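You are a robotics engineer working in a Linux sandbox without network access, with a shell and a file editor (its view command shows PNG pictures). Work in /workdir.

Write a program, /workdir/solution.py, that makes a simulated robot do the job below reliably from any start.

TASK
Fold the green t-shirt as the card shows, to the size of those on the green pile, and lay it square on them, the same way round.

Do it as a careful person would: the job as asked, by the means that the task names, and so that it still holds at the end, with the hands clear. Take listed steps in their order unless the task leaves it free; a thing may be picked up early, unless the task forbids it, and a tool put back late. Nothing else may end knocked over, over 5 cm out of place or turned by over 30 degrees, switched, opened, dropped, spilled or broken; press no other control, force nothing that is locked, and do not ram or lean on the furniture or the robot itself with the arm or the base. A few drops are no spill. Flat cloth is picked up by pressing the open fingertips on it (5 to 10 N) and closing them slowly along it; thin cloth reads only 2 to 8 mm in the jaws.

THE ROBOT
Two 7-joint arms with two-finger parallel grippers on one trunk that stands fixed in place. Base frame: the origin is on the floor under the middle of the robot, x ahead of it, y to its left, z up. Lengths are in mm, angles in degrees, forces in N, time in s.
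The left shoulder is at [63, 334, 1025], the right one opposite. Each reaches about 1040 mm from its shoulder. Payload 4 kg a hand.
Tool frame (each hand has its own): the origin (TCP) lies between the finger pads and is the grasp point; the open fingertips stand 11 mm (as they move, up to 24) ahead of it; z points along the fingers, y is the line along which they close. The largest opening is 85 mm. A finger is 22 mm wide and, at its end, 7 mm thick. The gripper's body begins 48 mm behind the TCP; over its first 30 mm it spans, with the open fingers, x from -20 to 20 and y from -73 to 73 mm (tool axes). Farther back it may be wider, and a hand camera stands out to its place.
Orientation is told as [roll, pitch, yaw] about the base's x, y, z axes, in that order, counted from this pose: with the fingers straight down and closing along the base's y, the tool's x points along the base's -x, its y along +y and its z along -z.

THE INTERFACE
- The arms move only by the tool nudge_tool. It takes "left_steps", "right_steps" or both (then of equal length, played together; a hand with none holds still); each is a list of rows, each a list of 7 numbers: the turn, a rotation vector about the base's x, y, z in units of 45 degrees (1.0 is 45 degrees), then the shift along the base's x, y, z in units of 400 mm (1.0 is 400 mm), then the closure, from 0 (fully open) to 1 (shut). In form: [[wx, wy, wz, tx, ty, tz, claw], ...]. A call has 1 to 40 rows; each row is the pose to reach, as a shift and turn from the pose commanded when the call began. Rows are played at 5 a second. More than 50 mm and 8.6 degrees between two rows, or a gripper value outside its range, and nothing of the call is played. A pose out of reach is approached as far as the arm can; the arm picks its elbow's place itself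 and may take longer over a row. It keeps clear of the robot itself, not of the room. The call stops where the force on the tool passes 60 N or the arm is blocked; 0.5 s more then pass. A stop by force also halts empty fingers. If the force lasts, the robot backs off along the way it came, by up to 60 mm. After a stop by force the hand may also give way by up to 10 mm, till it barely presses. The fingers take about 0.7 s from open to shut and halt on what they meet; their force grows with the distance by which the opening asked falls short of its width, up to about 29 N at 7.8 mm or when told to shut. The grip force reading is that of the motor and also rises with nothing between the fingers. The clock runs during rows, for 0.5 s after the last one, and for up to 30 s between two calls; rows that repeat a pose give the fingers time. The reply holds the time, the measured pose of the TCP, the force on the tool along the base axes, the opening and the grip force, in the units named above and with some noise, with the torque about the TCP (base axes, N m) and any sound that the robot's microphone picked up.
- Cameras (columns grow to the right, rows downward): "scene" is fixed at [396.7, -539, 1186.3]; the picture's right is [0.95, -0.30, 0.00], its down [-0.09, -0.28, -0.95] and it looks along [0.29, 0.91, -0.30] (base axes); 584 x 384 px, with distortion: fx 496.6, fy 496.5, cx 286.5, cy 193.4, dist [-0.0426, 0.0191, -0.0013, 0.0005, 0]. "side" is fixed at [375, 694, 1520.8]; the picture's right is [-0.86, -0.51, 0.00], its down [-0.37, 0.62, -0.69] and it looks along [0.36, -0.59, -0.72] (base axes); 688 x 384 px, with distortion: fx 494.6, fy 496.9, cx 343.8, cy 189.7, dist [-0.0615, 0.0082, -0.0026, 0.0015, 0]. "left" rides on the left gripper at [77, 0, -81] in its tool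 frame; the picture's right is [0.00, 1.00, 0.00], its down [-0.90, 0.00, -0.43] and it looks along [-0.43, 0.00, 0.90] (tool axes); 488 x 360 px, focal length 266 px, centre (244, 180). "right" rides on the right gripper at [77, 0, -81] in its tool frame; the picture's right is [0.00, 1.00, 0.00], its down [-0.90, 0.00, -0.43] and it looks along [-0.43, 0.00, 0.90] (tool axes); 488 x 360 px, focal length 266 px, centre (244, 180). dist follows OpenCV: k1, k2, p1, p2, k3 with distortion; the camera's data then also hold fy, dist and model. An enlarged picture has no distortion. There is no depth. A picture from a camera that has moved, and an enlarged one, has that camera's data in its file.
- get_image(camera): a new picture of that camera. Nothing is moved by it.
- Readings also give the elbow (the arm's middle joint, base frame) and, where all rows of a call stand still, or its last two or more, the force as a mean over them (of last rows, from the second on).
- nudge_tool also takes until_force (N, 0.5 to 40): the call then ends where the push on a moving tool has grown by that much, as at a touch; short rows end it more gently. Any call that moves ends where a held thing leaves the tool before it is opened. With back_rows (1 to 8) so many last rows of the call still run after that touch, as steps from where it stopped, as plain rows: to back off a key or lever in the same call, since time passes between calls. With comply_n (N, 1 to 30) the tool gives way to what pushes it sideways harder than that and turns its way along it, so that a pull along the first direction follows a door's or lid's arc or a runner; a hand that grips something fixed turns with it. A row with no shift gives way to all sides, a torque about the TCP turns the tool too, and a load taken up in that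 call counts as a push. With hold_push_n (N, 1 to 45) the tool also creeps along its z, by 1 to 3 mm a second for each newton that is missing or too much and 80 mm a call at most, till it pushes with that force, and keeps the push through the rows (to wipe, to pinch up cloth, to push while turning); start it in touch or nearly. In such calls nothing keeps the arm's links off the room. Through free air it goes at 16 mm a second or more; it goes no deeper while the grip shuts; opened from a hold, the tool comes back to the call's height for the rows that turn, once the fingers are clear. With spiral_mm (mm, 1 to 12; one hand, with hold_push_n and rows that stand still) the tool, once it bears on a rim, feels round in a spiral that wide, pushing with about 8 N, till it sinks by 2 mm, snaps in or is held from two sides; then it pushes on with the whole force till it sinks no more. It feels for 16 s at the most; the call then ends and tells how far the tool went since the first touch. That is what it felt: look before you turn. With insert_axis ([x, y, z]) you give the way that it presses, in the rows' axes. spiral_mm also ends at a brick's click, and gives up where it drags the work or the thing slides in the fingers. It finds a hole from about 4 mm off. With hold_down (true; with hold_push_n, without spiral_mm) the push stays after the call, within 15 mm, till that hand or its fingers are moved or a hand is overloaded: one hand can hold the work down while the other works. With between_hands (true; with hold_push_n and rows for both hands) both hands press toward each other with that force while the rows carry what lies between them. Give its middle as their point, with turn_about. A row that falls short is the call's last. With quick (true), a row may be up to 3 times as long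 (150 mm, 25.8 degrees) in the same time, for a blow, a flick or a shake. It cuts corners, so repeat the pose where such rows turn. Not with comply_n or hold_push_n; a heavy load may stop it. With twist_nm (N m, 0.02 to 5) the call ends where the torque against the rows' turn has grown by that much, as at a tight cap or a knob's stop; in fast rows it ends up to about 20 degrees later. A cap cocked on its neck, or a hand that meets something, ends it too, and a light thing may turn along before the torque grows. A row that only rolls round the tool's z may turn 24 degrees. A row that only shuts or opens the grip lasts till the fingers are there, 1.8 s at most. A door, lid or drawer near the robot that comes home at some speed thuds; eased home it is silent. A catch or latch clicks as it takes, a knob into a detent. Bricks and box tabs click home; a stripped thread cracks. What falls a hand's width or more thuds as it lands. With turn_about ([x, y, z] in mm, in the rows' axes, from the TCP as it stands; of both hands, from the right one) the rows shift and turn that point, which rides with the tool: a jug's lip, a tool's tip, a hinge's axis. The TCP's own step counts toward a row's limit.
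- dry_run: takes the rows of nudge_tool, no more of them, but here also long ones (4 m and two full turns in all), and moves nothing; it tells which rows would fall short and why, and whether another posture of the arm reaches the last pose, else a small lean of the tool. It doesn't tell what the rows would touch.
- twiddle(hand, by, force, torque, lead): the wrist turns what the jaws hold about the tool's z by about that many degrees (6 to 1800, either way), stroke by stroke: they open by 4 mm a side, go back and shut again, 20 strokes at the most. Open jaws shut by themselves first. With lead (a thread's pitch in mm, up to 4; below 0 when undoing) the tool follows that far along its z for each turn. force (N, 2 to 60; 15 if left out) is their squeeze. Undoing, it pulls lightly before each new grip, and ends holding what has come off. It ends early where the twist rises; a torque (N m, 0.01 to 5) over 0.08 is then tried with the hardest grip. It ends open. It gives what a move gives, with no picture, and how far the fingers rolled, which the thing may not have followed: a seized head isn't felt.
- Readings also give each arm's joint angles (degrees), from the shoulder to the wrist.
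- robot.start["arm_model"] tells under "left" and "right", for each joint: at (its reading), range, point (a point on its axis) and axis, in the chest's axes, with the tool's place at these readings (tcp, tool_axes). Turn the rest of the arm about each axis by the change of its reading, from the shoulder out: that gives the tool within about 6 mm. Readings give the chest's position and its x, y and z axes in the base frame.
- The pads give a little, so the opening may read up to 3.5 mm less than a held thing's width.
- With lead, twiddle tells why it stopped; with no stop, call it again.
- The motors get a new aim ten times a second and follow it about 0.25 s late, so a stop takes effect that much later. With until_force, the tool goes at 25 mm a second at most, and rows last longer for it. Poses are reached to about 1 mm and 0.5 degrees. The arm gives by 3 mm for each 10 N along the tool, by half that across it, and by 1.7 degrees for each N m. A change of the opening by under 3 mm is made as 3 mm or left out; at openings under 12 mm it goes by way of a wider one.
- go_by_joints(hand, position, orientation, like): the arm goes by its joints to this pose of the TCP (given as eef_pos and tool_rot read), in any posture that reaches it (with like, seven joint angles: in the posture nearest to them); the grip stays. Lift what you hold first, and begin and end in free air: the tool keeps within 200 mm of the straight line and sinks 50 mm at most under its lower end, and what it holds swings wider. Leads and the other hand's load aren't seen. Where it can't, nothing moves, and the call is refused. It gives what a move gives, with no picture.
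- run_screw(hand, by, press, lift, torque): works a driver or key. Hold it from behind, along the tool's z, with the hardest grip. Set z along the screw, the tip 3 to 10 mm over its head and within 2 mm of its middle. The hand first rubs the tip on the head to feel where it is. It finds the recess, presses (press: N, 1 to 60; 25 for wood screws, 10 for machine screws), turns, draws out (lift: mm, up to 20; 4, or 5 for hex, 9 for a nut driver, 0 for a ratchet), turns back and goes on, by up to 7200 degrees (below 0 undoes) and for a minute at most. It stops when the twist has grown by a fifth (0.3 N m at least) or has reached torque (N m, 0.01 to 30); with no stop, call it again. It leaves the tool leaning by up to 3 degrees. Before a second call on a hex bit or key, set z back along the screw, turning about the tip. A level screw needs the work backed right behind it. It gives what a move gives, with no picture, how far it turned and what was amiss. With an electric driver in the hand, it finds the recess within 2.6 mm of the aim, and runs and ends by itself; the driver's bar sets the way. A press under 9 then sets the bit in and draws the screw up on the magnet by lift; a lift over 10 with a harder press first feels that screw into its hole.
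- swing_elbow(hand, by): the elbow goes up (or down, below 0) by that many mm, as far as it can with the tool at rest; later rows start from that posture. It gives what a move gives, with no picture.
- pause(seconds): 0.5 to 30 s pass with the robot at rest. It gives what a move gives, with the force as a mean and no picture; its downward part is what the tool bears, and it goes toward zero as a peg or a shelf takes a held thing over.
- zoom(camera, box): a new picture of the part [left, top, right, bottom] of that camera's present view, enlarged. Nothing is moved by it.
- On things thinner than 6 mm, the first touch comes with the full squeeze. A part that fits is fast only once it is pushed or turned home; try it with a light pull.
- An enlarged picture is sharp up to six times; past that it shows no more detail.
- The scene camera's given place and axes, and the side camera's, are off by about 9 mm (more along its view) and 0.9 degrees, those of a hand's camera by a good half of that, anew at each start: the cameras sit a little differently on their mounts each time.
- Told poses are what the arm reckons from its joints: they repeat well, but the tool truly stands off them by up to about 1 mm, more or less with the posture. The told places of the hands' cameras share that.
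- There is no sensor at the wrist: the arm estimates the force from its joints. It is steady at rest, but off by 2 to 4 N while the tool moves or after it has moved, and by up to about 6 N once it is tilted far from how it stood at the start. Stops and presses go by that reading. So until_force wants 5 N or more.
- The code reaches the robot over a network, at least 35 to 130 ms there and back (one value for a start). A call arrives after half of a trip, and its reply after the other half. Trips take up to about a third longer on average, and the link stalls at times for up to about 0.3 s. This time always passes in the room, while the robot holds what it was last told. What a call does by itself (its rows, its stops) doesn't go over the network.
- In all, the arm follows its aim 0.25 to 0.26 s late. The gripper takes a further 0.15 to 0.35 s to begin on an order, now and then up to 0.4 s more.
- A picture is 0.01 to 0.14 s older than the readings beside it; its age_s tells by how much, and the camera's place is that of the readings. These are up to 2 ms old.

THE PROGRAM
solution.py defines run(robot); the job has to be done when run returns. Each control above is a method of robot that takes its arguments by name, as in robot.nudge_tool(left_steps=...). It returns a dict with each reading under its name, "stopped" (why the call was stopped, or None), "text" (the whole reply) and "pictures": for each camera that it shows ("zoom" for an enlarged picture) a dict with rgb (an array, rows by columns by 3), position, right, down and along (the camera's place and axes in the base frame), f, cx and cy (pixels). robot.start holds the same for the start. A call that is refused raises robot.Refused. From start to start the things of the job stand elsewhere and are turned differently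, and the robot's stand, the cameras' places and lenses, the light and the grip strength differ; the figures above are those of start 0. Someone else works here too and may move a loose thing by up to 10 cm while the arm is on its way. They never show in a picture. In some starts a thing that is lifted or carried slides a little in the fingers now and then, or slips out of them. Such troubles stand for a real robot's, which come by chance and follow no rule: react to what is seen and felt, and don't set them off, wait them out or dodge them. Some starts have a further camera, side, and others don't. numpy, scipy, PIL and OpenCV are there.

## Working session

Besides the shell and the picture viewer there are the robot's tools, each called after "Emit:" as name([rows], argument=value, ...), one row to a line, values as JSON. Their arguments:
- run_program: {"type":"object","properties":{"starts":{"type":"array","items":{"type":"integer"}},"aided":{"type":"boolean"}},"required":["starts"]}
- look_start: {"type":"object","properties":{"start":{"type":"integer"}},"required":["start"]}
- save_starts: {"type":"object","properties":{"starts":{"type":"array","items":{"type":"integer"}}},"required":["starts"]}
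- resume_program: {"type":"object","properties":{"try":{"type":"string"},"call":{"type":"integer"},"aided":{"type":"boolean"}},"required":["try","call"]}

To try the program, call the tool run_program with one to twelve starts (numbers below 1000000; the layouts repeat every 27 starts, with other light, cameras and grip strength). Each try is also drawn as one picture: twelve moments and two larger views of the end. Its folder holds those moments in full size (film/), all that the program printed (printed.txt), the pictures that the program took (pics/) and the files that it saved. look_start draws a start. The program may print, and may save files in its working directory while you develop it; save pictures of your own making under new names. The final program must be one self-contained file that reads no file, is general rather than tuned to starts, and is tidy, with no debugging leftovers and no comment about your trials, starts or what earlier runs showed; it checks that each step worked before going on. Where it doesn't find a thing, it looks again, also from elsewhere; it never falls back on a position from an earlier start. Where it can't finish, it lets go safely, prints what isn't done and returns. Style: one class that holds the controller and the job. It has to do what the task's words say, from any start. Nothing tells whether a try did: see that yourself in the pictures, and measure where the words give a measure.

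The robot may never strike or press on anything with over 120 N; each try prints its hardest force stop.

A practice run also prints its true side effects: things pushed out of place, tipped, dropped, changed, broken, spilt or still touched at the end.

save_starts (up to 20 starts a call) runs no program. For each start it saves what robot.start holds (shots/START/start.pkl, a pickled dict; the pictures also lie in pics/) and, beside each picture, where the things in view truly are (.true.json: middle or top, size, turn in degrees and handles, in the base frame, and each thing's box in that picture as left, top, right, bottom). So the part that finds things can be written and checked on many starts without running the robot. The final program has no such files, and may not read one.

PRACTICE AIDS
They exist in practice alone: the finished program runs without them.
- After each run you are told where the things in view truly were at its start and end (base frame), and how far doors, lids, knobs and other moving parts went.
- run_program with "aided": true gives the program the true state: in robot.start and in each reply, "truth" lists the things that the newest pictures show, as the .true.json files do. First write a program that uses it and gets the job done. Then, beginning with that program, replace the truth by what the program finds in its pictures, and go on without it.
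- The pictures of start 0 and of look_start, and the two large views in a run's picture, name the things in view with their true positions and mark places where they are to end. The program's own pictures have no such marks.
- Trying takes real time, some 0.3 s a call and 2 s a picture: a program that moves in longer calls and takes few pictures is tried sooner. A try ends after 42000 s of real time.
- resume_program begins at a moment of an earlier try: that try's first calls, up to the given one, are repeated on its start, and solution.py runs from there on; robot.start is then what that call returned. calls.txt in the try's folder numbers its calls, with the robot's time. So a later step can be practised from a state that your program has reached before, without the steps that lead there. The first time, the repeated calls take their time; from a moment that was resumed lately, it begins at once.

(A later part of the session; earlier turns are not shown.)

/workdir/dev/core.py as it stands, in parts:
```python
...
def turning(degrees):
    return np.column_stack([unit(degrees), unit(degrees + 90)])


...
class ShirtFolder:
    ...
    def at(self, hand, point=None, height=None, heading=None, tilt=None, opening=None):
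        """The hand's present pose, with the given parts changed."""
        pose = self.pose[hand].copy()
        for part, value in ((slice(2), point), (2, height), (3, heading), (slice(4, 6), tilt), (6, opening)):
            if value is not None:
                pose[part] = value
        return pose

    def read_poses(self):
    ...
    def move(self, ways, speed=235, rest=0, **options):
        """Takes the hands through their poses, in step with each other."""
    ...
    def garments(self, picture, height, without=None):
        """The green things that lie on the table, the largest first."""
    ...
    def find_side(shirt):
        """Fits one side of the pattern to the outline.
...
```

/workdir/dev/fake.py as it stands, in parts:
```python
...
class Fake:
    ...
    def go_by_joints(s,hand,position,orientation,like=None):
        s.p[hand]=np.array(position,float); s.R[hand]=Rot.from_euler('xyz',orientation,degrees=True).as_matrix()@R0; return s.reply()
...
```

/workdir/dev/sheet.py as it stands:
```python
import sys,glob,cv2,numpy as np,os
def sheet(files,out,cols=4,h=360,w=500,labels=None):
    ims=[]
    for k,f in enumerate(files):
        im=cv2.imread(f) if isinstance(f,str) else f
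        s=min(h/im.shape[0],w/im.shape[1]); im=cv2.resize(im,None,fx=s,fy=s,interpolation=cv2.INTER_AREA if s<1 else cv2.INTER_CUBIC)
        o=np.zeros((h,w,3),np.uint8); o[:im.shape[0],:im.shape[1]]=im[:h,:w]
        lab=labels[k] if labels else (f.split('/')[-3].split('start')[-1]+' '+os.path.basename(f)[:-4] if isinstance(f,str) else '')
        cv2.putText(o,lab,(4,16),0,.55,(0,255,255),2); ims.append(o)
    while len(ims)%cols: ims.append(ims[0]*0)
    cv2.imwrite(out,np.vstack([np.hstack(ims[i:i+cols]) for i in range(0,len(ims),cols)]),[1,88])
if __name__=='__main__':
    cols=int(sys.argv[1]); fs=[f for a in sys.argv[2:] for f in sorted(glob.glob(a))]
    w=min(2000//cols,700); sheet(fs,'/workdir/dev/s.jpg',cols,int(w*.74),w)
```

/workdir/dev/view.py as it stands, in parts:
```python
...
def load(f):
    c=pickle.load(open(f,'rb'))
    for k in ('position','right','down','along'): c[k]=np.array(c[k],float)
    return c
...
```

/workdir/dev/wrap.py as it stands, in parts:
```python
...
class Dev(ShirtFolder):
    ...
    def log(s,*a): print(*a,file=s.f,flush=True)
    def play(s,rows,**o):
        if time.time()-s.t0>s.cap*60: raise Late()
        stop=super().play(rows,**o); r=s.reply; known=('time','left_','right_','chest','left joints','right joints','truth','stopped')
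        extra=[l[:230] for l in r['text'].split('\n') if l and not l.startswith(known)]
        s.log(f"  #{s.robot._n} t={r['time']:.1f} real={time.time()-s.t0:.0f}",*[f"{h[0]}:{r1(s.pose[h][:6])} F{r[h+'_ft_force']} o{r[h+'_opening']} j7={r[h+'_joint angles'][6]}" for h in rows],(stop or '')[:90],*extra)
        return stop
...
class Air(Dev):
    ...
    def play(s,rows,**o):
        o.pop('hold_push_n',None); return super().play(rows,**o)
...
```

View /workdir/dev/c.jpg

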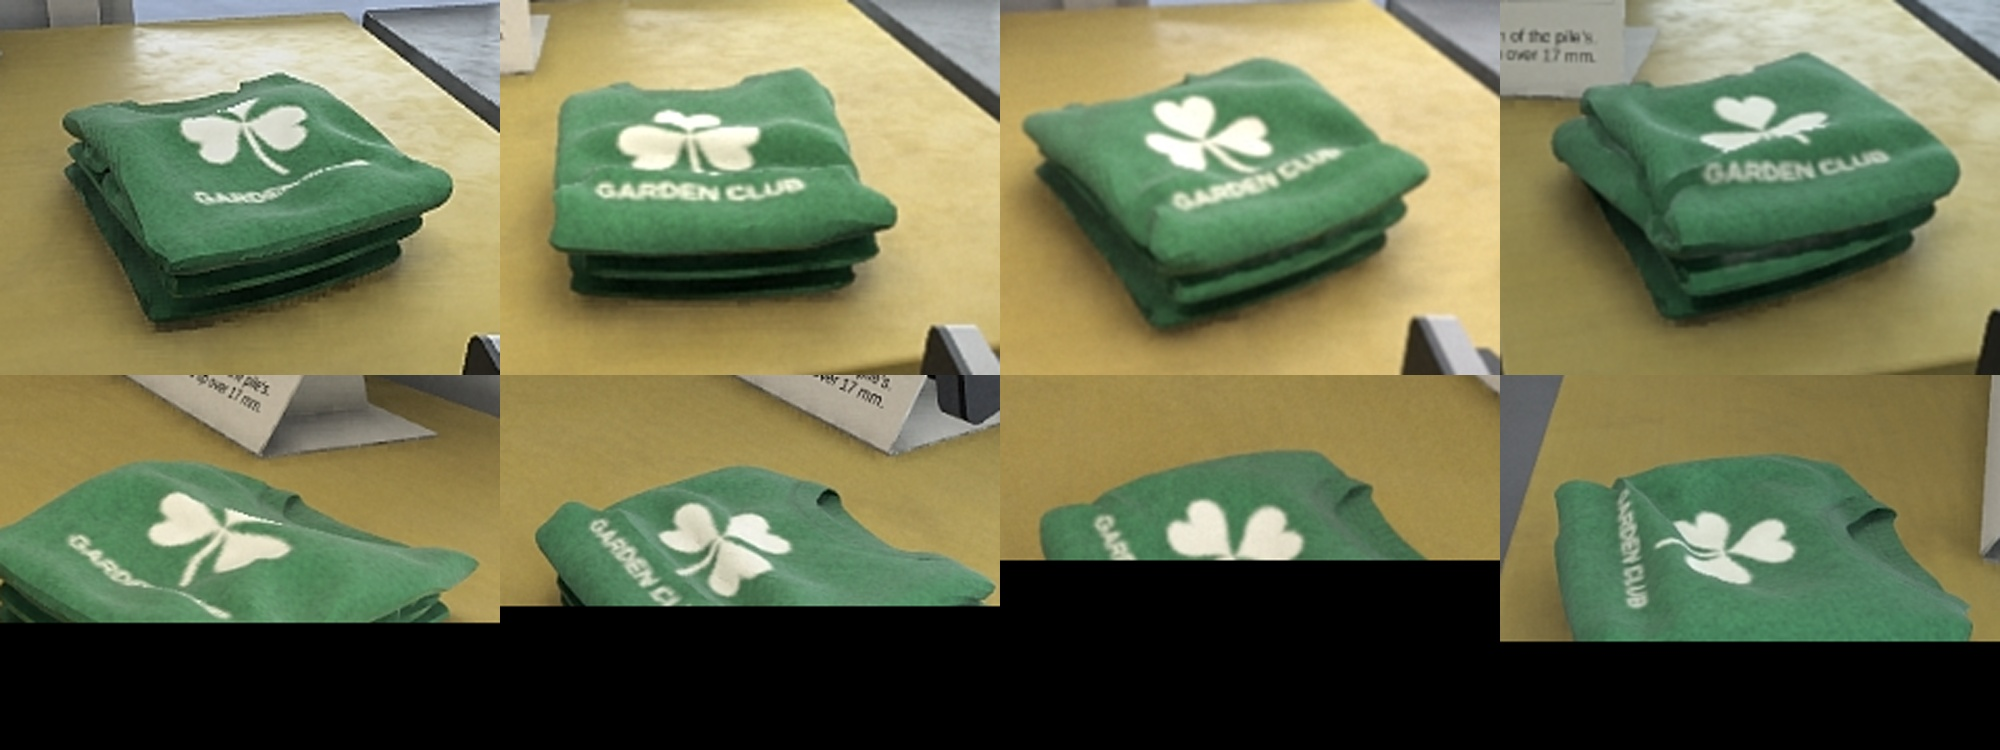

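```bash
cd /workdir; cat > dev/tops.py <<'E'
import sys,glob,re
for d in sorted(glob.glob(f'/workdir/runs/{sys.argv[1]}_start*'),key=lambda d:int(d.split('start')[-1])):
    t=open(d+'/log.txt').read(); print(d.split('start')[-1],t.split('\n')[0][:70],[(a or 'F',int(b)-740) for a,b in re.findall(r"(?:SURVEY \d+ (\w+)|FINAL).*?'top_z': (\d+)",t) if a not in('prep','shake','stretch')])
E
python3 dev/tops.py 012; cat runs/012_start9/log.txt | sed -n 1,76p | sed -E 's/real=[0-9]+ //; s/np.float64//g' | cut -c1-210 | tail -42
```

```text
0 variant (1, 330, 85, 16) [('spread', 27), ('spread', 32), ('side', 29), ('hem', 56), ('F', 81)]
1 variant (0, 330, 85, 16) [('spread', 35), ('spread', 36), ('side', 36), ('hem', 51), ('F', 75)]
2 variant (1, 450, 85, 16) [('spread', 52), ('spread', 26), ('side', 29), ('hem', 41), ('F', 82)]
3 variant (0, 450, 85, 0) [('spread', 51), ('spread', 42), ('side', 43), ('hem', 53), ('F', 79)]
4 variant (1, 330, 55, 16) [('spread', 39), ('spread', 30), ('side', 29), ('hem', 40), ('F', 76)]
5 variant (0, 330, 55, 0) [('spread', 28), ('spread', 25), ('side', 32), ('hem', 53), ('F', 75)]
6 variant (1, 450, 55, 0) [('spread', 22), ('spread', 33), ('side', 38), ('hem', 51), ('F', 79)]
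7 variant (0, 450, 55, 16) [('spread', 47), ('spread', 46)]
8 variant (1, 230, 85, 0) [('spread', 27), ('spread', 32), ('side', 32), ('hem', 50), ('F', 78)]
9 variant (0, 230, 85, 16) [('spread', 32), ('spread', 28), ('side', 33), ('hem', 41), ('F', 75)]
10 variant (1, 230, 55, 16) [('spread', 30), ('spread', 22), ('side', 24), ('hem', 49), ('F', 82)]
11 variant (0, 230, 55, 0) [('spread', 41), ('spread', 40), ('side', 38), ('hem', 44), ('F', 79)]
  #34 t=73.3 l:[641.2, 711.7, 4.1, 69.0, 0.2, -0.2] F[-0.4, -2.4, -0.1] o30.0 j7=-24.0 r:[570.3, 314.1, 3.4, 95.9, -3.8, 35.0] F[0.7, -0.4, 2.1] o30.5 j7=65.9 
  #35 t=79.2 l:[641.5, 712.8, -0.1, 68.9, 0.2, 0.3] F[-3.6, -0.9, 6.4] o4.5 j7=-24.0 r:[570.1, 322.0, 1.3, 96.0, -3.6, 35.2] F[-1.6, -0.3, 7.2] o3.1 j7=65.4 
  #38 t=82.0 l:[514.2, 553.5, 366.0, 26.2, 13.1, 6.3] F[-0.9, -1.5, 1.2] o4.5 j7=8.8 r:[513.5, 148.6, 365.3, 46.8, 11.3, 12.2] F[-1.3, -0.4, 0.3] o3.1 j7=1.9 
  #39 t=86.0 l:[515.7, 627.2, 368.2, 33.2, 12.6, 7.9] F[1.8, -3.9, -0.3] o4.5 j7=10.6 stopped in row 3 (left hand): the force on the tool changed by as much as was asked; the c
  #40 t=89.5 l:[864.3, 596.9, 9.7, 18.0, 25.5, 8.7] F[-1.4, -2.4, 2.3] o4.5 j7=8.7 r:[810.3, 149.4, 9.9, 32.6, 29.9, 18.9] F[-1.2, 0.7, 0.4] o3.1 j7=2.8 
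  #43 t=92.0 l:[863.2, 597.5, 69.0, 17.9, 25.3, 8.7] F[-0.4, -1.1, 0.4] o30.5 j7=7.4 r:[810.2, 148.5, 67.8, 32.7, 29.9, 18.8] F[-0.8, -0.4, 0.1] o30.0 j7=2.4 
  #44 t=96.5 l:[610.4, 430.1, 439.8, -0.0, 15.0, -0.1] F[-1.8, -1.9, 0.0] o85.1 j7=17.1 r:[419.3, -430.4, 289.7, 0.0, 14.8, 0.3] F[-0.1, 0.7, -0.5] o85.1 j7=22.4 
SURVEY 18 stretch 93913 0 {'centre': [754.0, 376.0, 747.0], 'top_z': 775.0, 'own_corners': [[711.0, 340.0, 742.0], [794.0, 152.0, 758.0], [531.0, 298.0, 749.0], [861.0, 557.0, 741.0]], 'lies_open': 0.65, 'neck'
  side {'neck': (0.77), 'sleeve': (0.9), 'side': (0.84), 'hem': (0.17)} [634.9, 537.2] -45.5 fold None
  ready False
== spread
  pinch {'left': ([542.0, 294.9], -46), 'right': ([812.6, 156.3], -46)} (26,) {'thickness': 4}
  #47 t=101.4 l:[541.7, 295.1, 22.9, -45.5, 0.0, 0.3] F[0.2, -1.9, -0.3] o25.5 j7=47.6 r:[813.3, 157.2, 25.3, 6.9, 43.2, 5.4] F[-1.5, -0.3, -0.7] o26.3 j7=-46.1 
  #48 t=102.3 l:[542.0, 295.1, 2.5, -45.5, -0.0, -0.1] F[-1.0, -0.9, 0.1] o25.5 j7=48.3 r:[813.7, 156.5, 3.9, 6.9, 42.7, 5.3] F[-2.3, 0.1, 3.0] o26.3 j7=-46.4 
  #49 t=106.1 l:[544.0, 295.1, 1.8, -45.6, 0.5, -0.1] F[-0.1, 0.3, 7.7] o2.5 j7=48.3 r:[818.7, 159.2, 3.4, 6.8, 43.2, 5.2] F[-3.3, -0.9, 6.9] o2.8 j7=-46.8 
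  #53 t=116.1 l:[717.6, 617.8, 8.0, -102.1, 19.5, -4.2] F[0.3, -0.1, 0.7] o2.0 j7=140.1 r:[740.6, 310.7, 7.4, -49.4, 44.4, 19.6] F[-0.9, -0.5, 0.1] o2.5 j7=-106.3 
  #56 t=117.9 l:[699.3, 621.0, 67.9, -102.0, 19.6, -4.1] F[-0.7, -1.3, 0.3] o26.0 j7=140.4 r:[721.9, 314.2, 67.1, -49.4, 44.4, 19.6] F[-0.6, 0.1, 0.2] o26.3 j7=-104.4 
  #57 t=122.8 l:[609.3, 430.1, 439.5, 0.0, 14.9, 0.2] F[-2.2, -1.0, 1.0] o85.1 j7=17.2 r:[419.6, -430.0, 290.5, -0.1, 15.0, 0.1] F[0.0, -0.7, 0.8] o84.8 j7=21.9 
SURVEY 24 spread 103187 574 {'centre': [715.0, 513.0, 745.0], 'top_z': 772.0, 'own_corners': [[575.0, 320.0, 742.0], [718.0, 305.0, 759.0], [714.0, 629.0, 755.0], [515.0, 646.0, 741.0]], 'lies_open': 0.71, 'nec
  side {'neck': (0.84), 'sleeve': (0.91), 'side': (0.87), 'hem': (0.85)} [771.9, 712.7] -96.7 fold (array([96.2012609 , 70.98741155]), (4.73602724894036))
  ready False
== spread
  pinch {'left': ([520.8, 634.4], -97), 'right': ([588.5, 333.3], -97)} (26,) {'thickness': 4}
  #60 t=127.9 l:[521.2, 635.1, 24.2, 83.2, 0.0, 0.2] F[0.9, -1.4, 0.3] o26.0 j7=-25.2 r:[589.1, 333.9, 24.1, 83.5, 4.2, 34.6] F[0.1, 0.6, 0.3] o26.0 j7=51.4 
  #61 t=129.0 l:[520.7, 634.2, 2.5, 83.7, 0.0, 0.1] F[-0.5, -1.1, 1.3] o26.0 j7=-24.8 r:[588.6, 333.3, 2.0, 83.4, 3.9, 35.0] F[-0.9, -1.8, 1.9] o26.0 j7=52.6 
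  #62 t=137.9 l:[522.1, 634.6, 2.0, 83.3, 0.2, -0.1] F[-0.3, -0.5, 5.5] o2.8 j7=-24.5 r:[590.6, 337.3, 1.7, 83.1, 4.3, 35.1] F[-0.8, -2.6, 6.3] o2.8 j7=52.0 
  #65 t=146.8 l:[715.4, 617.4, 5.6, 78.1, 19.3, -4.0] F[-0.6, -1.7, 0.4] o2.5 j7=-21.5 r:[739.1, 310.8, 4.7, 77.8, 46.0, 20.9] F[-1.2, 0.0, -0.1] o2.8 j7=10.5 
  #68 t=149.2 l:[697.6, 620.5, 64.3, 78.1, 19.8, -4.1] F[0.1, -1.5, 0.6] o26.3 j7=-22.2 r:[720.0, 314.3, 64.0, 77.8, 46.0, 20.9] F[-2.0, -1.0, -0.1] o25.5 j7=12.1 
  #69 t=154.8 l:[610.5, 430.9, 440.4, 0.1, 14.9, 0.1] F[-0.7, 0.1, 0.2] o85.1 j7=16.8 r:[420.3, -429.7, 289.8, 0.2, 14.8, 0.2] F[-0.7, 0.5, -0.5] o85.1 j7=21.3 
SURVEY 30 spread 108974 0 {'centre': [717.0, 516.0, 745.0], 'top_z': 768.0, 'own_corners': [[726.0, 299.0, 746.0], [550.0, 313.0, 746.0], [530.0, 662.0, 748.0], [712.0, 628.0, 749.0]], 'lies_open': 0.75, 'neck'
  side {'neck': (0.94), 'sleeve': (0.88), 'side': (0.97), 'hem': (0.68)} [786.2, 706.4] -101.4 fold (array([88.60632728, 88.03159381]), (6.466193779183669))
  ready True
== fold_side
  pinch {'left': ([535.8, 650.1], -101), 'right': ([563.8, 326.4], -101)} (26,) {'thickness': 4}
  #72 t=159.8 l:[535.1, 650.2, 25.0, 78.7, -0.3, 0.2] F[-0.2, -0.1, 2.0] o26.3 j7=-23.6 r:[563.9, 326.6, 24.8, 78.4, 5.8, 27.7] F[-0.7, 0.1, 0.0] o26.3 j7=43.6 
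  #73 t=160.7 l:[535.5, 650.0, 1.8, 78.7, 0.2, -0.0] F[-1.6, -1.6, 2.8] o26.3 j7=-22.5 r:[564.1, 325.9, 1.9, 78.3, 5.3, 27.3] F[-1.1, -0.4, 1.2] o26.3 j7=43.8 
  #74 t=169.3 l:[537.6, 650.0, 1.9, 78.4, 0.6, -0.0] F[-1.1, -3.1, 6.4] o2.5 j7=-22.2 r:[566.7, 329.3, 1.2, 78.5, 5.9, 27.3] F[0.6, -1.7, 5.6] o2.8 j7=43.3 
  #77 t=172.6 l:[799.0, 596.6, 12.6, 78.7, 12.9, 4.7] F[-1.3, -0.8, 2.3] o2.5 j7=-49.4 r:[646.0, 309.4, 8.2, 79.0, 20.6, 23.5] F[1.0, 0.5, 1.5] o2.8 j7=38.8 
  #80 t=174.4 l:[816.3, 593.5, 69.3, 78.7, 12.6, 4.7] F[-0.7, -1.0, 0.5] o26.3 j7=-57.5 r:[664.7, 305.5, 67.7, 78.8, 20.2, 23.5] F[0.3, -0.3, 0.4] o25.5 j7=37.8 
  #81 t=179.3 l:[609.8, 429.7, 440.6, 0.5, 15.2, 0.0] F[0.0, -1.3, 0.2] o85.1 j7=16.8 r:[418.9, -429.9, 290.0, 0.3, 14.8, -0.0] F[-0.5, -0.4, 0.6] o85.1 j7=20.9 
SURVEY 36 side 70384 0 {'centre': [744.0, 509.0, 748.0], 'top_z': 773.0, 'own_corners': [[723.0, 296.0, 746.0], [655.0, 302.0, 772.0], [813.0, 601.0, 761.0], [714.0, 623.0, 758.0]], 'lies_open': 0.5, 'neck': [7
  box {'middle': [741.1, 500.4], 'width': 170.1, 'length': 424.2, 'out': 7.6} 78.7 0.98
```

```bash
cd /workdir; python3 - <<'E'
import json,glob
for k in range(27):
    fs=glob.glob(f'shots/{k}/**/*.true.json',recursive=True); T={}
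    for f in fs:
        j=json.load(open(f)); j=j if isinstance(j,list) else j.get('things',j)
        for t in j: T[(t['name'],round(t.get('centre',[0,0,0])[2]))]=t
    print(k,[(n[0][:12],t.get('centre'),t.get('yaw'),t.get('size')) for n,t in T.items() if n[0]!='green t-shirt' and n[1]!=750])
E
grep -h PREP runs/012_start*/log.txt | sed 's/np.float64//g' | cut -c1-170
```

```text
0 [('folded green', [664.0, -128.0, 771.0], -84.0, [189.0, 229.0, 21.0])]
1 [('folded green', [646.0, -72.0, 771.0], -84.0, [189.0, 229.0, 21.0])]
2 [('folded green', [689.0, -126.0, 771.0], -75.0, [189.0, 229.0, 21.0])]
3 [('folded green', [647.0, -111.0, 771.0], -96.0, [189.0, 229.0, 21.0])]
4 [('folded green', [658.0, -120.0, 771.0], -95.0, [189.0, 229.0, 21.0])]
5 [('folded green', [734.0, -88.0, 771.0], -77.0, [189.0, 229.0, 21.0])]
6 [('folded green', [688.0, -105.0, 771.0], -81.0, [189.0, 229.0, 21.0])]
7 [('folded green', [655.0, -141.0, 771.0], -85.0, [189.0, 229.0, 21.0])]
8 [('folded green', [708.0, -83.0, 771.0], -68.0, [189.0, 229.0, 21.0])]
9 [('folded green', [683.0, -143.0, 771.0], -72.0, [189.0, 229.0, 21.0])]
10 [('folded green', [714.0, -120.0, 771.0], -97.0, [189.0, 229.0, 21.0])]
11 [('folded green', [660.0, -104.0, 771.0], -74.0, [189.0, 229.0, 21.0])]
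12 []
13 []
14 [('folded green', [645.0, -141.0, 771.0], -94.0, [189.0, 229.0, 21.0])]
15 [('folded green', [721.0, -68.0, 771.0], -107.0, [189.0, 229.0, 21.0])]
16 [('folded green', [682.0, -117.0, 771.0], -57.0, [189.0, 229.0, 21.0])]
17 [('folded green', [688.0, -96.0, 771.0], -76.0, [189.0, 229.0, 21.0])]
18 []
19 [('folded green', [659.0, -124.0, 771.0], -96.0, [189.0, 229.0, 21.0])]
20 [('folded green', [719.0, -115.0, 771.0], -73.0, [189.0, 229.0, 21.0])]
21 [('folded green', [682.0, -129.0, 771.0], -83.0, [189.0, 229.0, 21.0])]
22 [('folded green', [641.0, -98.0, 771.0], -88.0, [189.0, 229.0, 21.0])]
23 [('folded green', [678.0, -59.0, 771.0], -83.0, [189.0, 229.0, 21.0])]
24 [('folded green', [718.0, -110.0, 771.0], -107.0, [189.0, 229.0, 21.0])]
25 []
26 [('folded green', [707.0, -69.0, 771.0], -101.0, [189.0, 229.0, 21.0])]
PREP mount [0.6, 0.2, 0.1, -0.1, 5.0, 5.0] table 740.7 edge 496.0 pile h 33.2 room [(884.5), (872.5), (863.5), (992.5), (1200.0)] [{'name': 'folded green t-shirt', 'centr
PREP mount [-0.1, -0.1, 0.2, -0.1, 4.9, 12.5] table 742.2 edge 494.5 pile h 31.0 room [(872.5), (926.5), (1200.0), (1200.0), (1200.0)] [{'name': 'folded green t-shirt', '
PREP mount [0.4, 0.0, -0.5, 3.9, -0.3, -7.6] table 741.1 edge 494.5 pile h 32.8 room [(950.5), (920.5), (893.5), (1200.0), (1200.0)] [{'name': 'folded green t-shirt', 'ce
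PREP mount [-0.1, -0.9, -0.3, -0.7, 2.9, 2.9] table 740.7 edge 496.0 pile h 28.2 room [(884.5), (928.0), (1200.0), (1200.0), (1200.0)] [{'name': 'folded green t-shirt', '
PREP mount [-0.1, -0.6, 0.3, -0.5, -2.1, -0.8] table 741.0 edge 494.5 pile h 33.6 room [(908.5), (925.0), (943.0), (1087.0), (1200.0)] [{'name': 'folded green t-shirt', '
PREP mount [0.0, 0.1, 0.1, -1.6, 2.7, 5.3] table 741.0 edge 493.0 pile h 33.9 room [(869.5), (902.5), (1200.0), (1200.0), (1200.0)] [{'name': 'folded green t-shirt', 'cen
PREP mount [-0.4, 0.5, -0.2, 3.9, -0.8, 1.8] table 740.7 edge 493.0 pile h 33.2 room [(937.0), (946.0), (956.5), (1200.0), (1200.0)] [{'name': 'folded green t-shirt', 'ce
PREP mount [-0.6, -0.1, -0.2, 3.2, -0.9, 10.3] table 740.9 edge 493.0 pile h 33.3 room [(959.5), (962.5), (1200.0), (1200.0), (1200.0)] [{'name': 'folded green t-shirt', 
PREP mount [0.5, -0.2, 0.2, -2.6, 3.5, -5.2] table 740.9 edge 493.0 pile h 36.5 room [(953.5), (931.0), (1200.0), (1200.0), (1200.0)] [{'name': 'folded green t-shirt', 'c
PREP mount [0.4, -0.5, 0.0, -3.5, 4.0, 3.6] table 740.8 edge 493.0 pile h 34.0 room [(914.5), (898.0), (1015.0), (1200.0), (1200.0)] [{'name': 'folded green t-shirt', 'ce
PREP mount [0.1, 0.3, -0.7, 5.4, 1.8, -1.9] table 740.8 edge 493.0 pile h 33.6 room [(971.5), (928.0), (884.5), (886.0), (1200.0)] [{'name': 'folded green t-shirt', 'cent
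PREP mount [-0.2, -0.2, 0.1, -4.6, -3.5, -5.3] table 740.8 edge 494.5 pile h 31.0 room [(976.0), (965.5), (955.0), (952.0), (1200.0)] [{'name': 'folded green t-shirt', 'c
```

```bash
cd /workdir; cat > solution.py <<'E'
import sys; sys.path.insert(0,'/workdir/dev')
from wrap import *
def run(robot):
    s=Dev(robot)
    s.reply=robot.go_by_joints(hand='right',position=[430,-200,1050],orientation=[0,0,180],like=[20,15,0,90,0,70,0])
    s.reply=robot.go_by_joints(hand='left',position=[503,400,1150],orientation=[0,0,180],like=[0,20,0,83,0,68,0]); s.read_poses(); s.table=740.5
    for opt in ({},{'insert_axis':[0,0,-1]}):
        for roll in (0,7,14,22):
            s.log('--',opt,roll)
            s.move({'left':[[640,560,h,0,40,roll,32] for h in (60,4)]},speed=120)
            now=s.pose['left'].copy()
            try: s.play({'left':[s.at('left',now[:2]+[0,16*p]+[.5*(i%2),0],opening=32*(1-p)) for i,p in enumerate([0,0,0,.25,.5,.75,1,1,1,1])]},hold_push_n=6,**opt)
            except robot.Refused as e: s.log('refused',e)
            s.move({'left':s.at('left',height=40,opening=32)})
    for roll in (0,7,14,22):
        for op in (32,12):
            s.log('-- touch',roll,op)
            s.move({'left':[[640,560,h,0,0,roll,op] for h in (30,8)]},speed=120)
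            s.play({'left':[s.at('left')]*8},hold_push_n=6)
            s.move({'left':s.at('left',height=30)})
E
```

```text
(no output)
```

Emit:
run_program(starts=[0], aided=true)

```text
start 0: the program ran to its end; ended at 103 s after 50 calls; force stops 0; side effects: none; picture: runs/013_start0/film.png
truly, at the start (base frame, mm): green t-shirt middle [652.0, 174.0, 766.0], its own corners (two of the hem, then the upper outer ends) [[670.0, 167.0, 741.0], [636.0, 225.0, 741.0], [614.0, 261.0, 745.0], [719.0, 101.0, 741.0]], the middle of its top edge [652.0, 289.0, 741.0], 24% lying open; folded green t-shirt middle [664.0, -128.0, 771.0], turned -84.0 degrees; folded green t-shirt middle [676.0, -120.0, 750.0], turned -87.0 degrees
truly, at the end (base frame, mm): green t-shirt middle [652.0, 174.0, 766.0], its own corners (two of the hem, then the upper outer ends) [[670.0, 167.0, 741.0], [636.0, 225.0, 741.0], [614.0, 261.0, 745.0], [719.0, 101.0, 741.0]], the middle of its top edge [652.0, 289.0, 741.0], 24% lying open; folded green t-shirt middle [664.0, -128.0, 771.0], turned -84.0 degrees; folded green t-shirt middle [676.0, -120.0, 750.0], turned -87.0 degrees; folding card middle [969.0, 293.0, 873.0], turned -86.0 degrees
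```

```bash
cd /workdir; sed -E 's/real=[0-9]+ //' runs/013_start0/log.txt | cut -c1-260
```

```text
-- {} 0
  #4 t=22.1 l:[639.6, 559.6, 3.6, 0.1, 40.1, -0.2] F[-0.5, 0.7, -0.3] o32.4 j7=60.3 
  #5 t=24.7 l:[644.6, 574.7, -0.7, 0.0, 40.2, -0.1] F[-2.9, -1.8, 4.7] o0.0 j7=60.6 
  #6 t=26.0 l:[645.6, 575.8, 37.8, 0.0, 40.2, -0.1] F[-0.9, 0.3, -0.4] o32.1 j7=58.9 
-- {} 7
  #7 t=27.6 l:[639.7, 559.4, 3.7, -0.0, 39.9, 7.2] F[-1.5, 0.5, -0.3] o32.1 j7=55.9 
  #8 t=30.1 l:[645.5, 577.1, -0.5, -0.1, 39.9, 7.3] F[-3.8, -1.4, 4.8] o0.0 j7=56.2 
  #9 t=31.4 l:[646.4, 576.9, 37.2, -0.1, 39.9, 7.3] F[-0.9, 1.0, -0.4] o32.1 j7=55.2 
-- {} 14
  #10 t=33.0 l:[640.1, 560.5, 4.6, 0.1, 40.2, 13.9] F[-1.5, 0.1, -0.2] o32.1 j7=54.2 
  #11 t=35.6 l:[645.1, 577.9, -0.4, 0.0, 40.1, 13.9] F[-3.5, 0.0, 4.4] o0.0 j7=54.3 
  #12 t=36.9 l:[646.1, 577.5, 38.1, 0.0, 40.1, 14.0] F[-0.1, 1.2, -0.5] o32.1 j7=54.2 
-- {} 22
  #13 t=38.5 l:[640.3, 559.6, 4.7, 0.2, 39.8, 21.7] F[-1.7, 0.9, 0.2] o32.1 j7=53.5 
  #14 t=41.1 l:[644.6, 579.2, -0.3, 0.1, 39.8, 22.0] F[-1.7, 0.8, 2.3] o0.0 j7=53.4 
  #15 t=42.4 l:[645.1, 578.3, 39.4, 0.1, 39.8, 22.0] F[-1.7, 1.0, 0.3] o32.1 j7=54.8 
-- {'insert_axis': [0, 0, -1]} 0
  #16 t=44.1 l:[640.2, 560.4, 4.3, 0.1, 40.1, -0.2] F[-2.4, 1.0, 0.2] o32.1 j7=51.9 
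  #17 t=46.7 l:[640.9, 576.8, -0.6, -0.1, 40.3, 0.1] F[0.0, 0.8, 4.9] o0.0 j7=52.5 
  #18 t=48.0 l:[639.8, 576.6, 37.1, -0.0, 40.0, -0.1] F[-0.8, 0.7, -0.2] o32.1 j7=50.7 
-- {'insert_axis': [0, 0, -1]} 7
  #19 t=49.6 l:[640.7, 559.4, 4.2, 0.1, 40.1, 7.1] F[-0.7, 0.4, 0.2] o32.1 j7=48.1 
  #20 t=52.2 l:[641.6, 573.7, -0.4, -0.2, 40.2, 6.8] F[-3.5, -2.3, 6.6] o0.0 j7=48.3 
  #21 t=53.5 l:[641.0, 575.9, 36.5, -0.2, 40.2, 6.9] F[-1.4, 1.4, -0.4] o32.1 j7=47.2 
-- {'insert_axis': [0, 0, -1]} 14
  #22 t=55.1 l:[639.8, 560.1, 3.8, 0.2, 39.7, 14.2] F[-1.4, 1.2, -0.6] o32.1 j7=47.7 
  #23 t=57.7 l:[641.0, 572.5, -0.6, 0.1, 40.0, 13.8] F[-1.7, -2.0, 5.7] o0.0 j7=47.3 
  #24 t=59.0 l:[640.7, 575.5, 37.8, 0.1, 40.1, 13.8] F[-0.9, 0.7, 0.1] o32.1 j7=47.1 
-- {'insert_axis': [0, 0, -1]} 22
  #25 t=60.6 l:[640.5, 560.6, 3.4, 0.0, 40.0, 21.9] F[-2.3, 1.9, -0.4] o32.1 j7=46.6 
  #26 t=63.2 l:[640.4, 575.0, -0.2, -0.2, 40.2, 21.8] F[-2.6, -0.9, 6.4] o0.0 j7=45.9 
  #27 t=64.5 l:[640.1, 575.9, 37.1, 0.0, 39.9, 22.2] F[-2.4, 0.8, 0.1] o32.1 j7=47.4 
-- touch 0 32
  #28 t=67.7 l:[640.2, 560.3, 7.1, 0.3, 0.2, 0.2] F[-0.3, -0.5, -0.6] o32.1 j7=31.9 
  #29 t=69.9 l:[640.0, 560.2, -1.0, 0.2, 0.1, 0.1] F[-2.4, 0.3, 6.0] o32.4 j7=32.0 
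  #30 t=70.8 l:[640.5, 560.3, 26.6, 0.2, -0.0, 0.1] F[-0.2, 1.9, -0.7] o32.1 j7=31.5 
-- touch 0 12
  #31 t=73.0 l:[639.7, 560.1, 8.5, -0.3, -0.0, -0.0] F[-1.1, 0.3, -1.2] o12.0 j7=32.1 
  #32 t=75.2 l:[639.6, 560.1, 0.1, -0.3, -0.0, -0.0] F[-1.8, 0.9, 5.8] o12.0 j7=32.2 
  #33 t=76.0 l:[639.7, 559.8, 24.7, -0.3, -0.0, -0.0] F[0.2, -0.1, -1.2] o12.0 j7=31.8 
-- touch 7 32
  #34 t=77.0 l:[639.9, 560.4, 9.2, 0.2, -0.2, 6.9] F[-1.0, 0.0, -1.1] o32.1 j7=26.8 
  #35 t=79.2 l:[640.6, 562.0, -0.7, 0.2, -0.0, 6.6] F[-1.1, -1.1, 6.6] o32.4 j7=27.2 
  #36 t=80.1 l:[640.1, 561.5, 25.5, 0.2, -0.1, 6.9] F[-0.1, 0.2, -0.6] o32.1 j7=26.7 
-- touch 7 12
  #37 t=81.2 l:[639.7, 560.5, 8.3, 0.3, -0.2, 6.9] F[-1.2, 0.1, -1.1] o12.0 j7=26.6 
  #38 t=83.4 l:[640.1, 561.0, 0.2, 0.2, -0.0, 6.7] F[-1.1, -1.6, 5.5] o12.0 j7=26.9 
  #39 t=84.9 l:[639.6, 561.8, 24.8, -0.2, 0.2, 7.0] F[-1.0, -0.4, -0.4] o12.0 j7=27.0 
-- touch 14 32
  #40 t=86.1 l:[639.7, 559.4, 7.9, 0.2, -0.2, 14.1] F[-0.3, 0.4, -1.0] o32.1 j7=20.8 
  #41 t=88.3 l:[639.5, 562.1, -0.6, 0.2, -0.2, 13.8] F[-2.6, -1.1, 6.0] o32.1 j7=21.2 
  #42 t=89.0 l:[639.9, 562.9, 25.9, 0.2, -0.2, 14.0] F[-0.3, 1.1, -1.4] o32.1 j7=21.1 
-- touch 14 12
  #43 t=91.3 l:[639.6, 560.1, 8.4, 0.2, -0.1, 14.1] F[-0.1, 0.5, -1.3] o12.0 j7=20.6 
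  #44 t=93.5 l:[640.4, 562.2, 0.4, 0.2, -0.0, 13.9] F[-1.3, -2.9, 5.3] o12.0 j7=20.8 
  #45 t=94.2 l:[640.1, 562.9, 25.4, 0.2, -0.1, 14.0] F[-0.6, 0.8, -1.6] o12.0 j7=20.9 
-- touch 22 32
  #46 t=95.8 l:[639.9, 560.1, 8.2, -0.1, 0.1, 22.1] F[-0.7, -0.3, -0.2] o32.1 j7=13.9 
  #47 t=97.9 l:[640.3, 564.3, 0.1, -0.1, 0.2, 21.8] F[-2.0, -1.3, 6.4] o32.1 j7=14.2 
  #48 t=98.7 l:[639.2, 565.2, 25.5, -0.1, 0.1, 22.0] F[-1.4, 1.7, -0.7] o32.1 j7=14.6 
-- touch 22 12
  #49 t=100.2 l:[639.9, 560.0, 8.6, -0.1, 0.2, 22.0] F[0.0, 1.6, -0.1] o12.0 j7=13.5 
  #50 t=102.4 l:[640.8, 563.8, 0.8, -0.1, 0.2, 21.9] F[-2.4, -1.9, 6.6] o12.0 j7=13.7 
  #51 t=103.2 l:[639.7, 565.3, 25.5, -0.1, 0.1, 22.0] F[-1.0, 0.1, -1.4] o12.0 j7=14.2 
```

```bash
cd /workdir
cat > dev/fin.py <<'E'
import sys,glob,re; sys.path.insert(0,'/workdir/dev')
from view import load
from core import *
class R: start={}
def mk(p):
    s=ShirtFolder(R()); s.mount=p['mount']; s.table=p['table']; return s
for d in sorted(glob.glob(f'/workdir/runs/{sys.argv[1]}_start*'),key=lambda d:int(d.split('start')[-1])):
    F=lambda n:sorted(glob.glob(f'{d}/my/*{n}*'))
    if not F('turn_zoom'): continue
    o=''
    for f in F('spread_all')[-2:]:
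        p=load(f); g=mk(p).garments(p,4)[0]; sd=ShirtFolder.find_side(g); Q=(g['outline']-sd['origin'])@sd['axes']; N=g['normals']@sd['axes']; k=(N[:,1]>.8)&(Q[:,1]>380)&(Q[:,0]>-50)&(Q[:,0]<145)
        o+=f" hem {np.polyval(np.polyfit(Q[k,0],Q[k,1],1),[-50,158]).round()}"
    p=load(F('turn_look')[-2]); s=mk(p); P=p['pile']; A=np.column_stack([P['axis'],P['across']])
    g=min(s.garments(p,52),key=lambda g:np.linalg.norm(g['centre']-P['middle'])); g2=min(s.garments(p,68),key=lambda g:np.linalg.norm(g['centre']-P['middle']))
    Q=(g['outline']-P['middle'])@A; half=np.array([P['length'],P['width']])/2
    mine=(g2['print']-P['middle'])@A; th=(P['print']-P['middle'])@A; tree=cKDTree(th-th.mean(0)); c=mine-mine.mean(0)
    cost=[(tree.query(c@turning(a))[0]**2).mean() for a in range(-20,21)]; a=np.argmin(cost)-20
    t=[t for t in p['truth'] if t['name']=='green t-shirt'][0]
    print(d.split('start')[-1],o,'top/left',(Q.max(0)-half).round(),'foot/right',(-Q.min(0)-half).round(),'print',mine.mean(0).round(),th.mean(0).round(),len(mine),len(th),'turn',a,round(min(cost),1),'neck',((np.array(t['neck'][:2])-P['middle'])@A).round(),'pred',round(mine.mean(0)[1]-th.mean(0)[1]+110*np.sin(np.radians(a))))
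E
python3 dev/fin.py 012
```

```text
0  hem [428. 410.] hem [420. 428.] top/left [ 9. -2.] foot/right [20. 22.] print [-27. -18.] [-37.   2.] 2059 2048 turn -11 5.3 neck [100. -48.] pred -41
1  hem [421. 406.] hem [422. 428.] top/left [12.  8.] foot/right [12. 21.] print [-25. -13.] [-34.   1.] 1917 1886 turn -19 24.8 neck [ 98. -56.] pred -50
2  hem [430. 403.] hem [411. 424.] top/left [12.  2.] foot/right [13. 17.] print [-21.  -6.] [-39.   1.] 1880 2104 turn -6 7.7 neck [111. -23.] pred -19
3  hem [425. 388.] hem [411. 418.] top/left [12. 11.] foot/right [14. 23.] print [-18.  -5.] [-34.   2.] 2299 2004 turn -13 26.2 neck [113. -34.] pred -32
4  hem [426. 407.] hem [416. 426.] top/left [-7. 14.] foot/right [8. 6.] print [-38.  16.] [-36.   2.] 1845 2017 turn -3 29.5 neck [93.  3.] pred 8
5  hem [427. 412.] hem [418. 428.] top/left [ 7. 16.] foot/right [ 7. 27.] print [-33. -20.] [-38.   2.] 2126 2124 turn -15 12.8 neck [ 97. -55.] pred -50
6  hem [427. 407.] hem [407. 403.] top/left [20.  9.] foot/right [21. 21.] print [-20. -15.] [-38.   1.] 2050 2065 turn -11 6.6 neck [118. -41.] pred -37
8  hem [416. 415.] hem [423. 423.] top/left [11.  5.] foot/right [ 6. 22.] print [-22.   8.] [-37.   2.] 2095 2084 turn -3 15.0 neck [110.  -5.] pred 0
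9  hem [423. 407.] hem [418. 428.] top/left [10. -3.] foot/right [ 5. 20.] print [-22. -11.] [-38.   2.] 2099 2126 turn -9 7.3 neck [106. -37.] pred -30
10  hem [419. 413.] hem [423. 429.] top/left [ 8. 15.] foot/right [12. 15.] print [-32.  -9.] [-37.   2.] 2038 2056 turn -11 17.4 neck [ 99. -34.] pred -32
11  hem [412. 420.] hem [421. 427.] top/left [ 6. 15.] foot/right [ 6. 29.] print [-23. -12.] [-39.   1.] 1827 2107 turn -7 11.4 neck [107. -31.] pred -27
```

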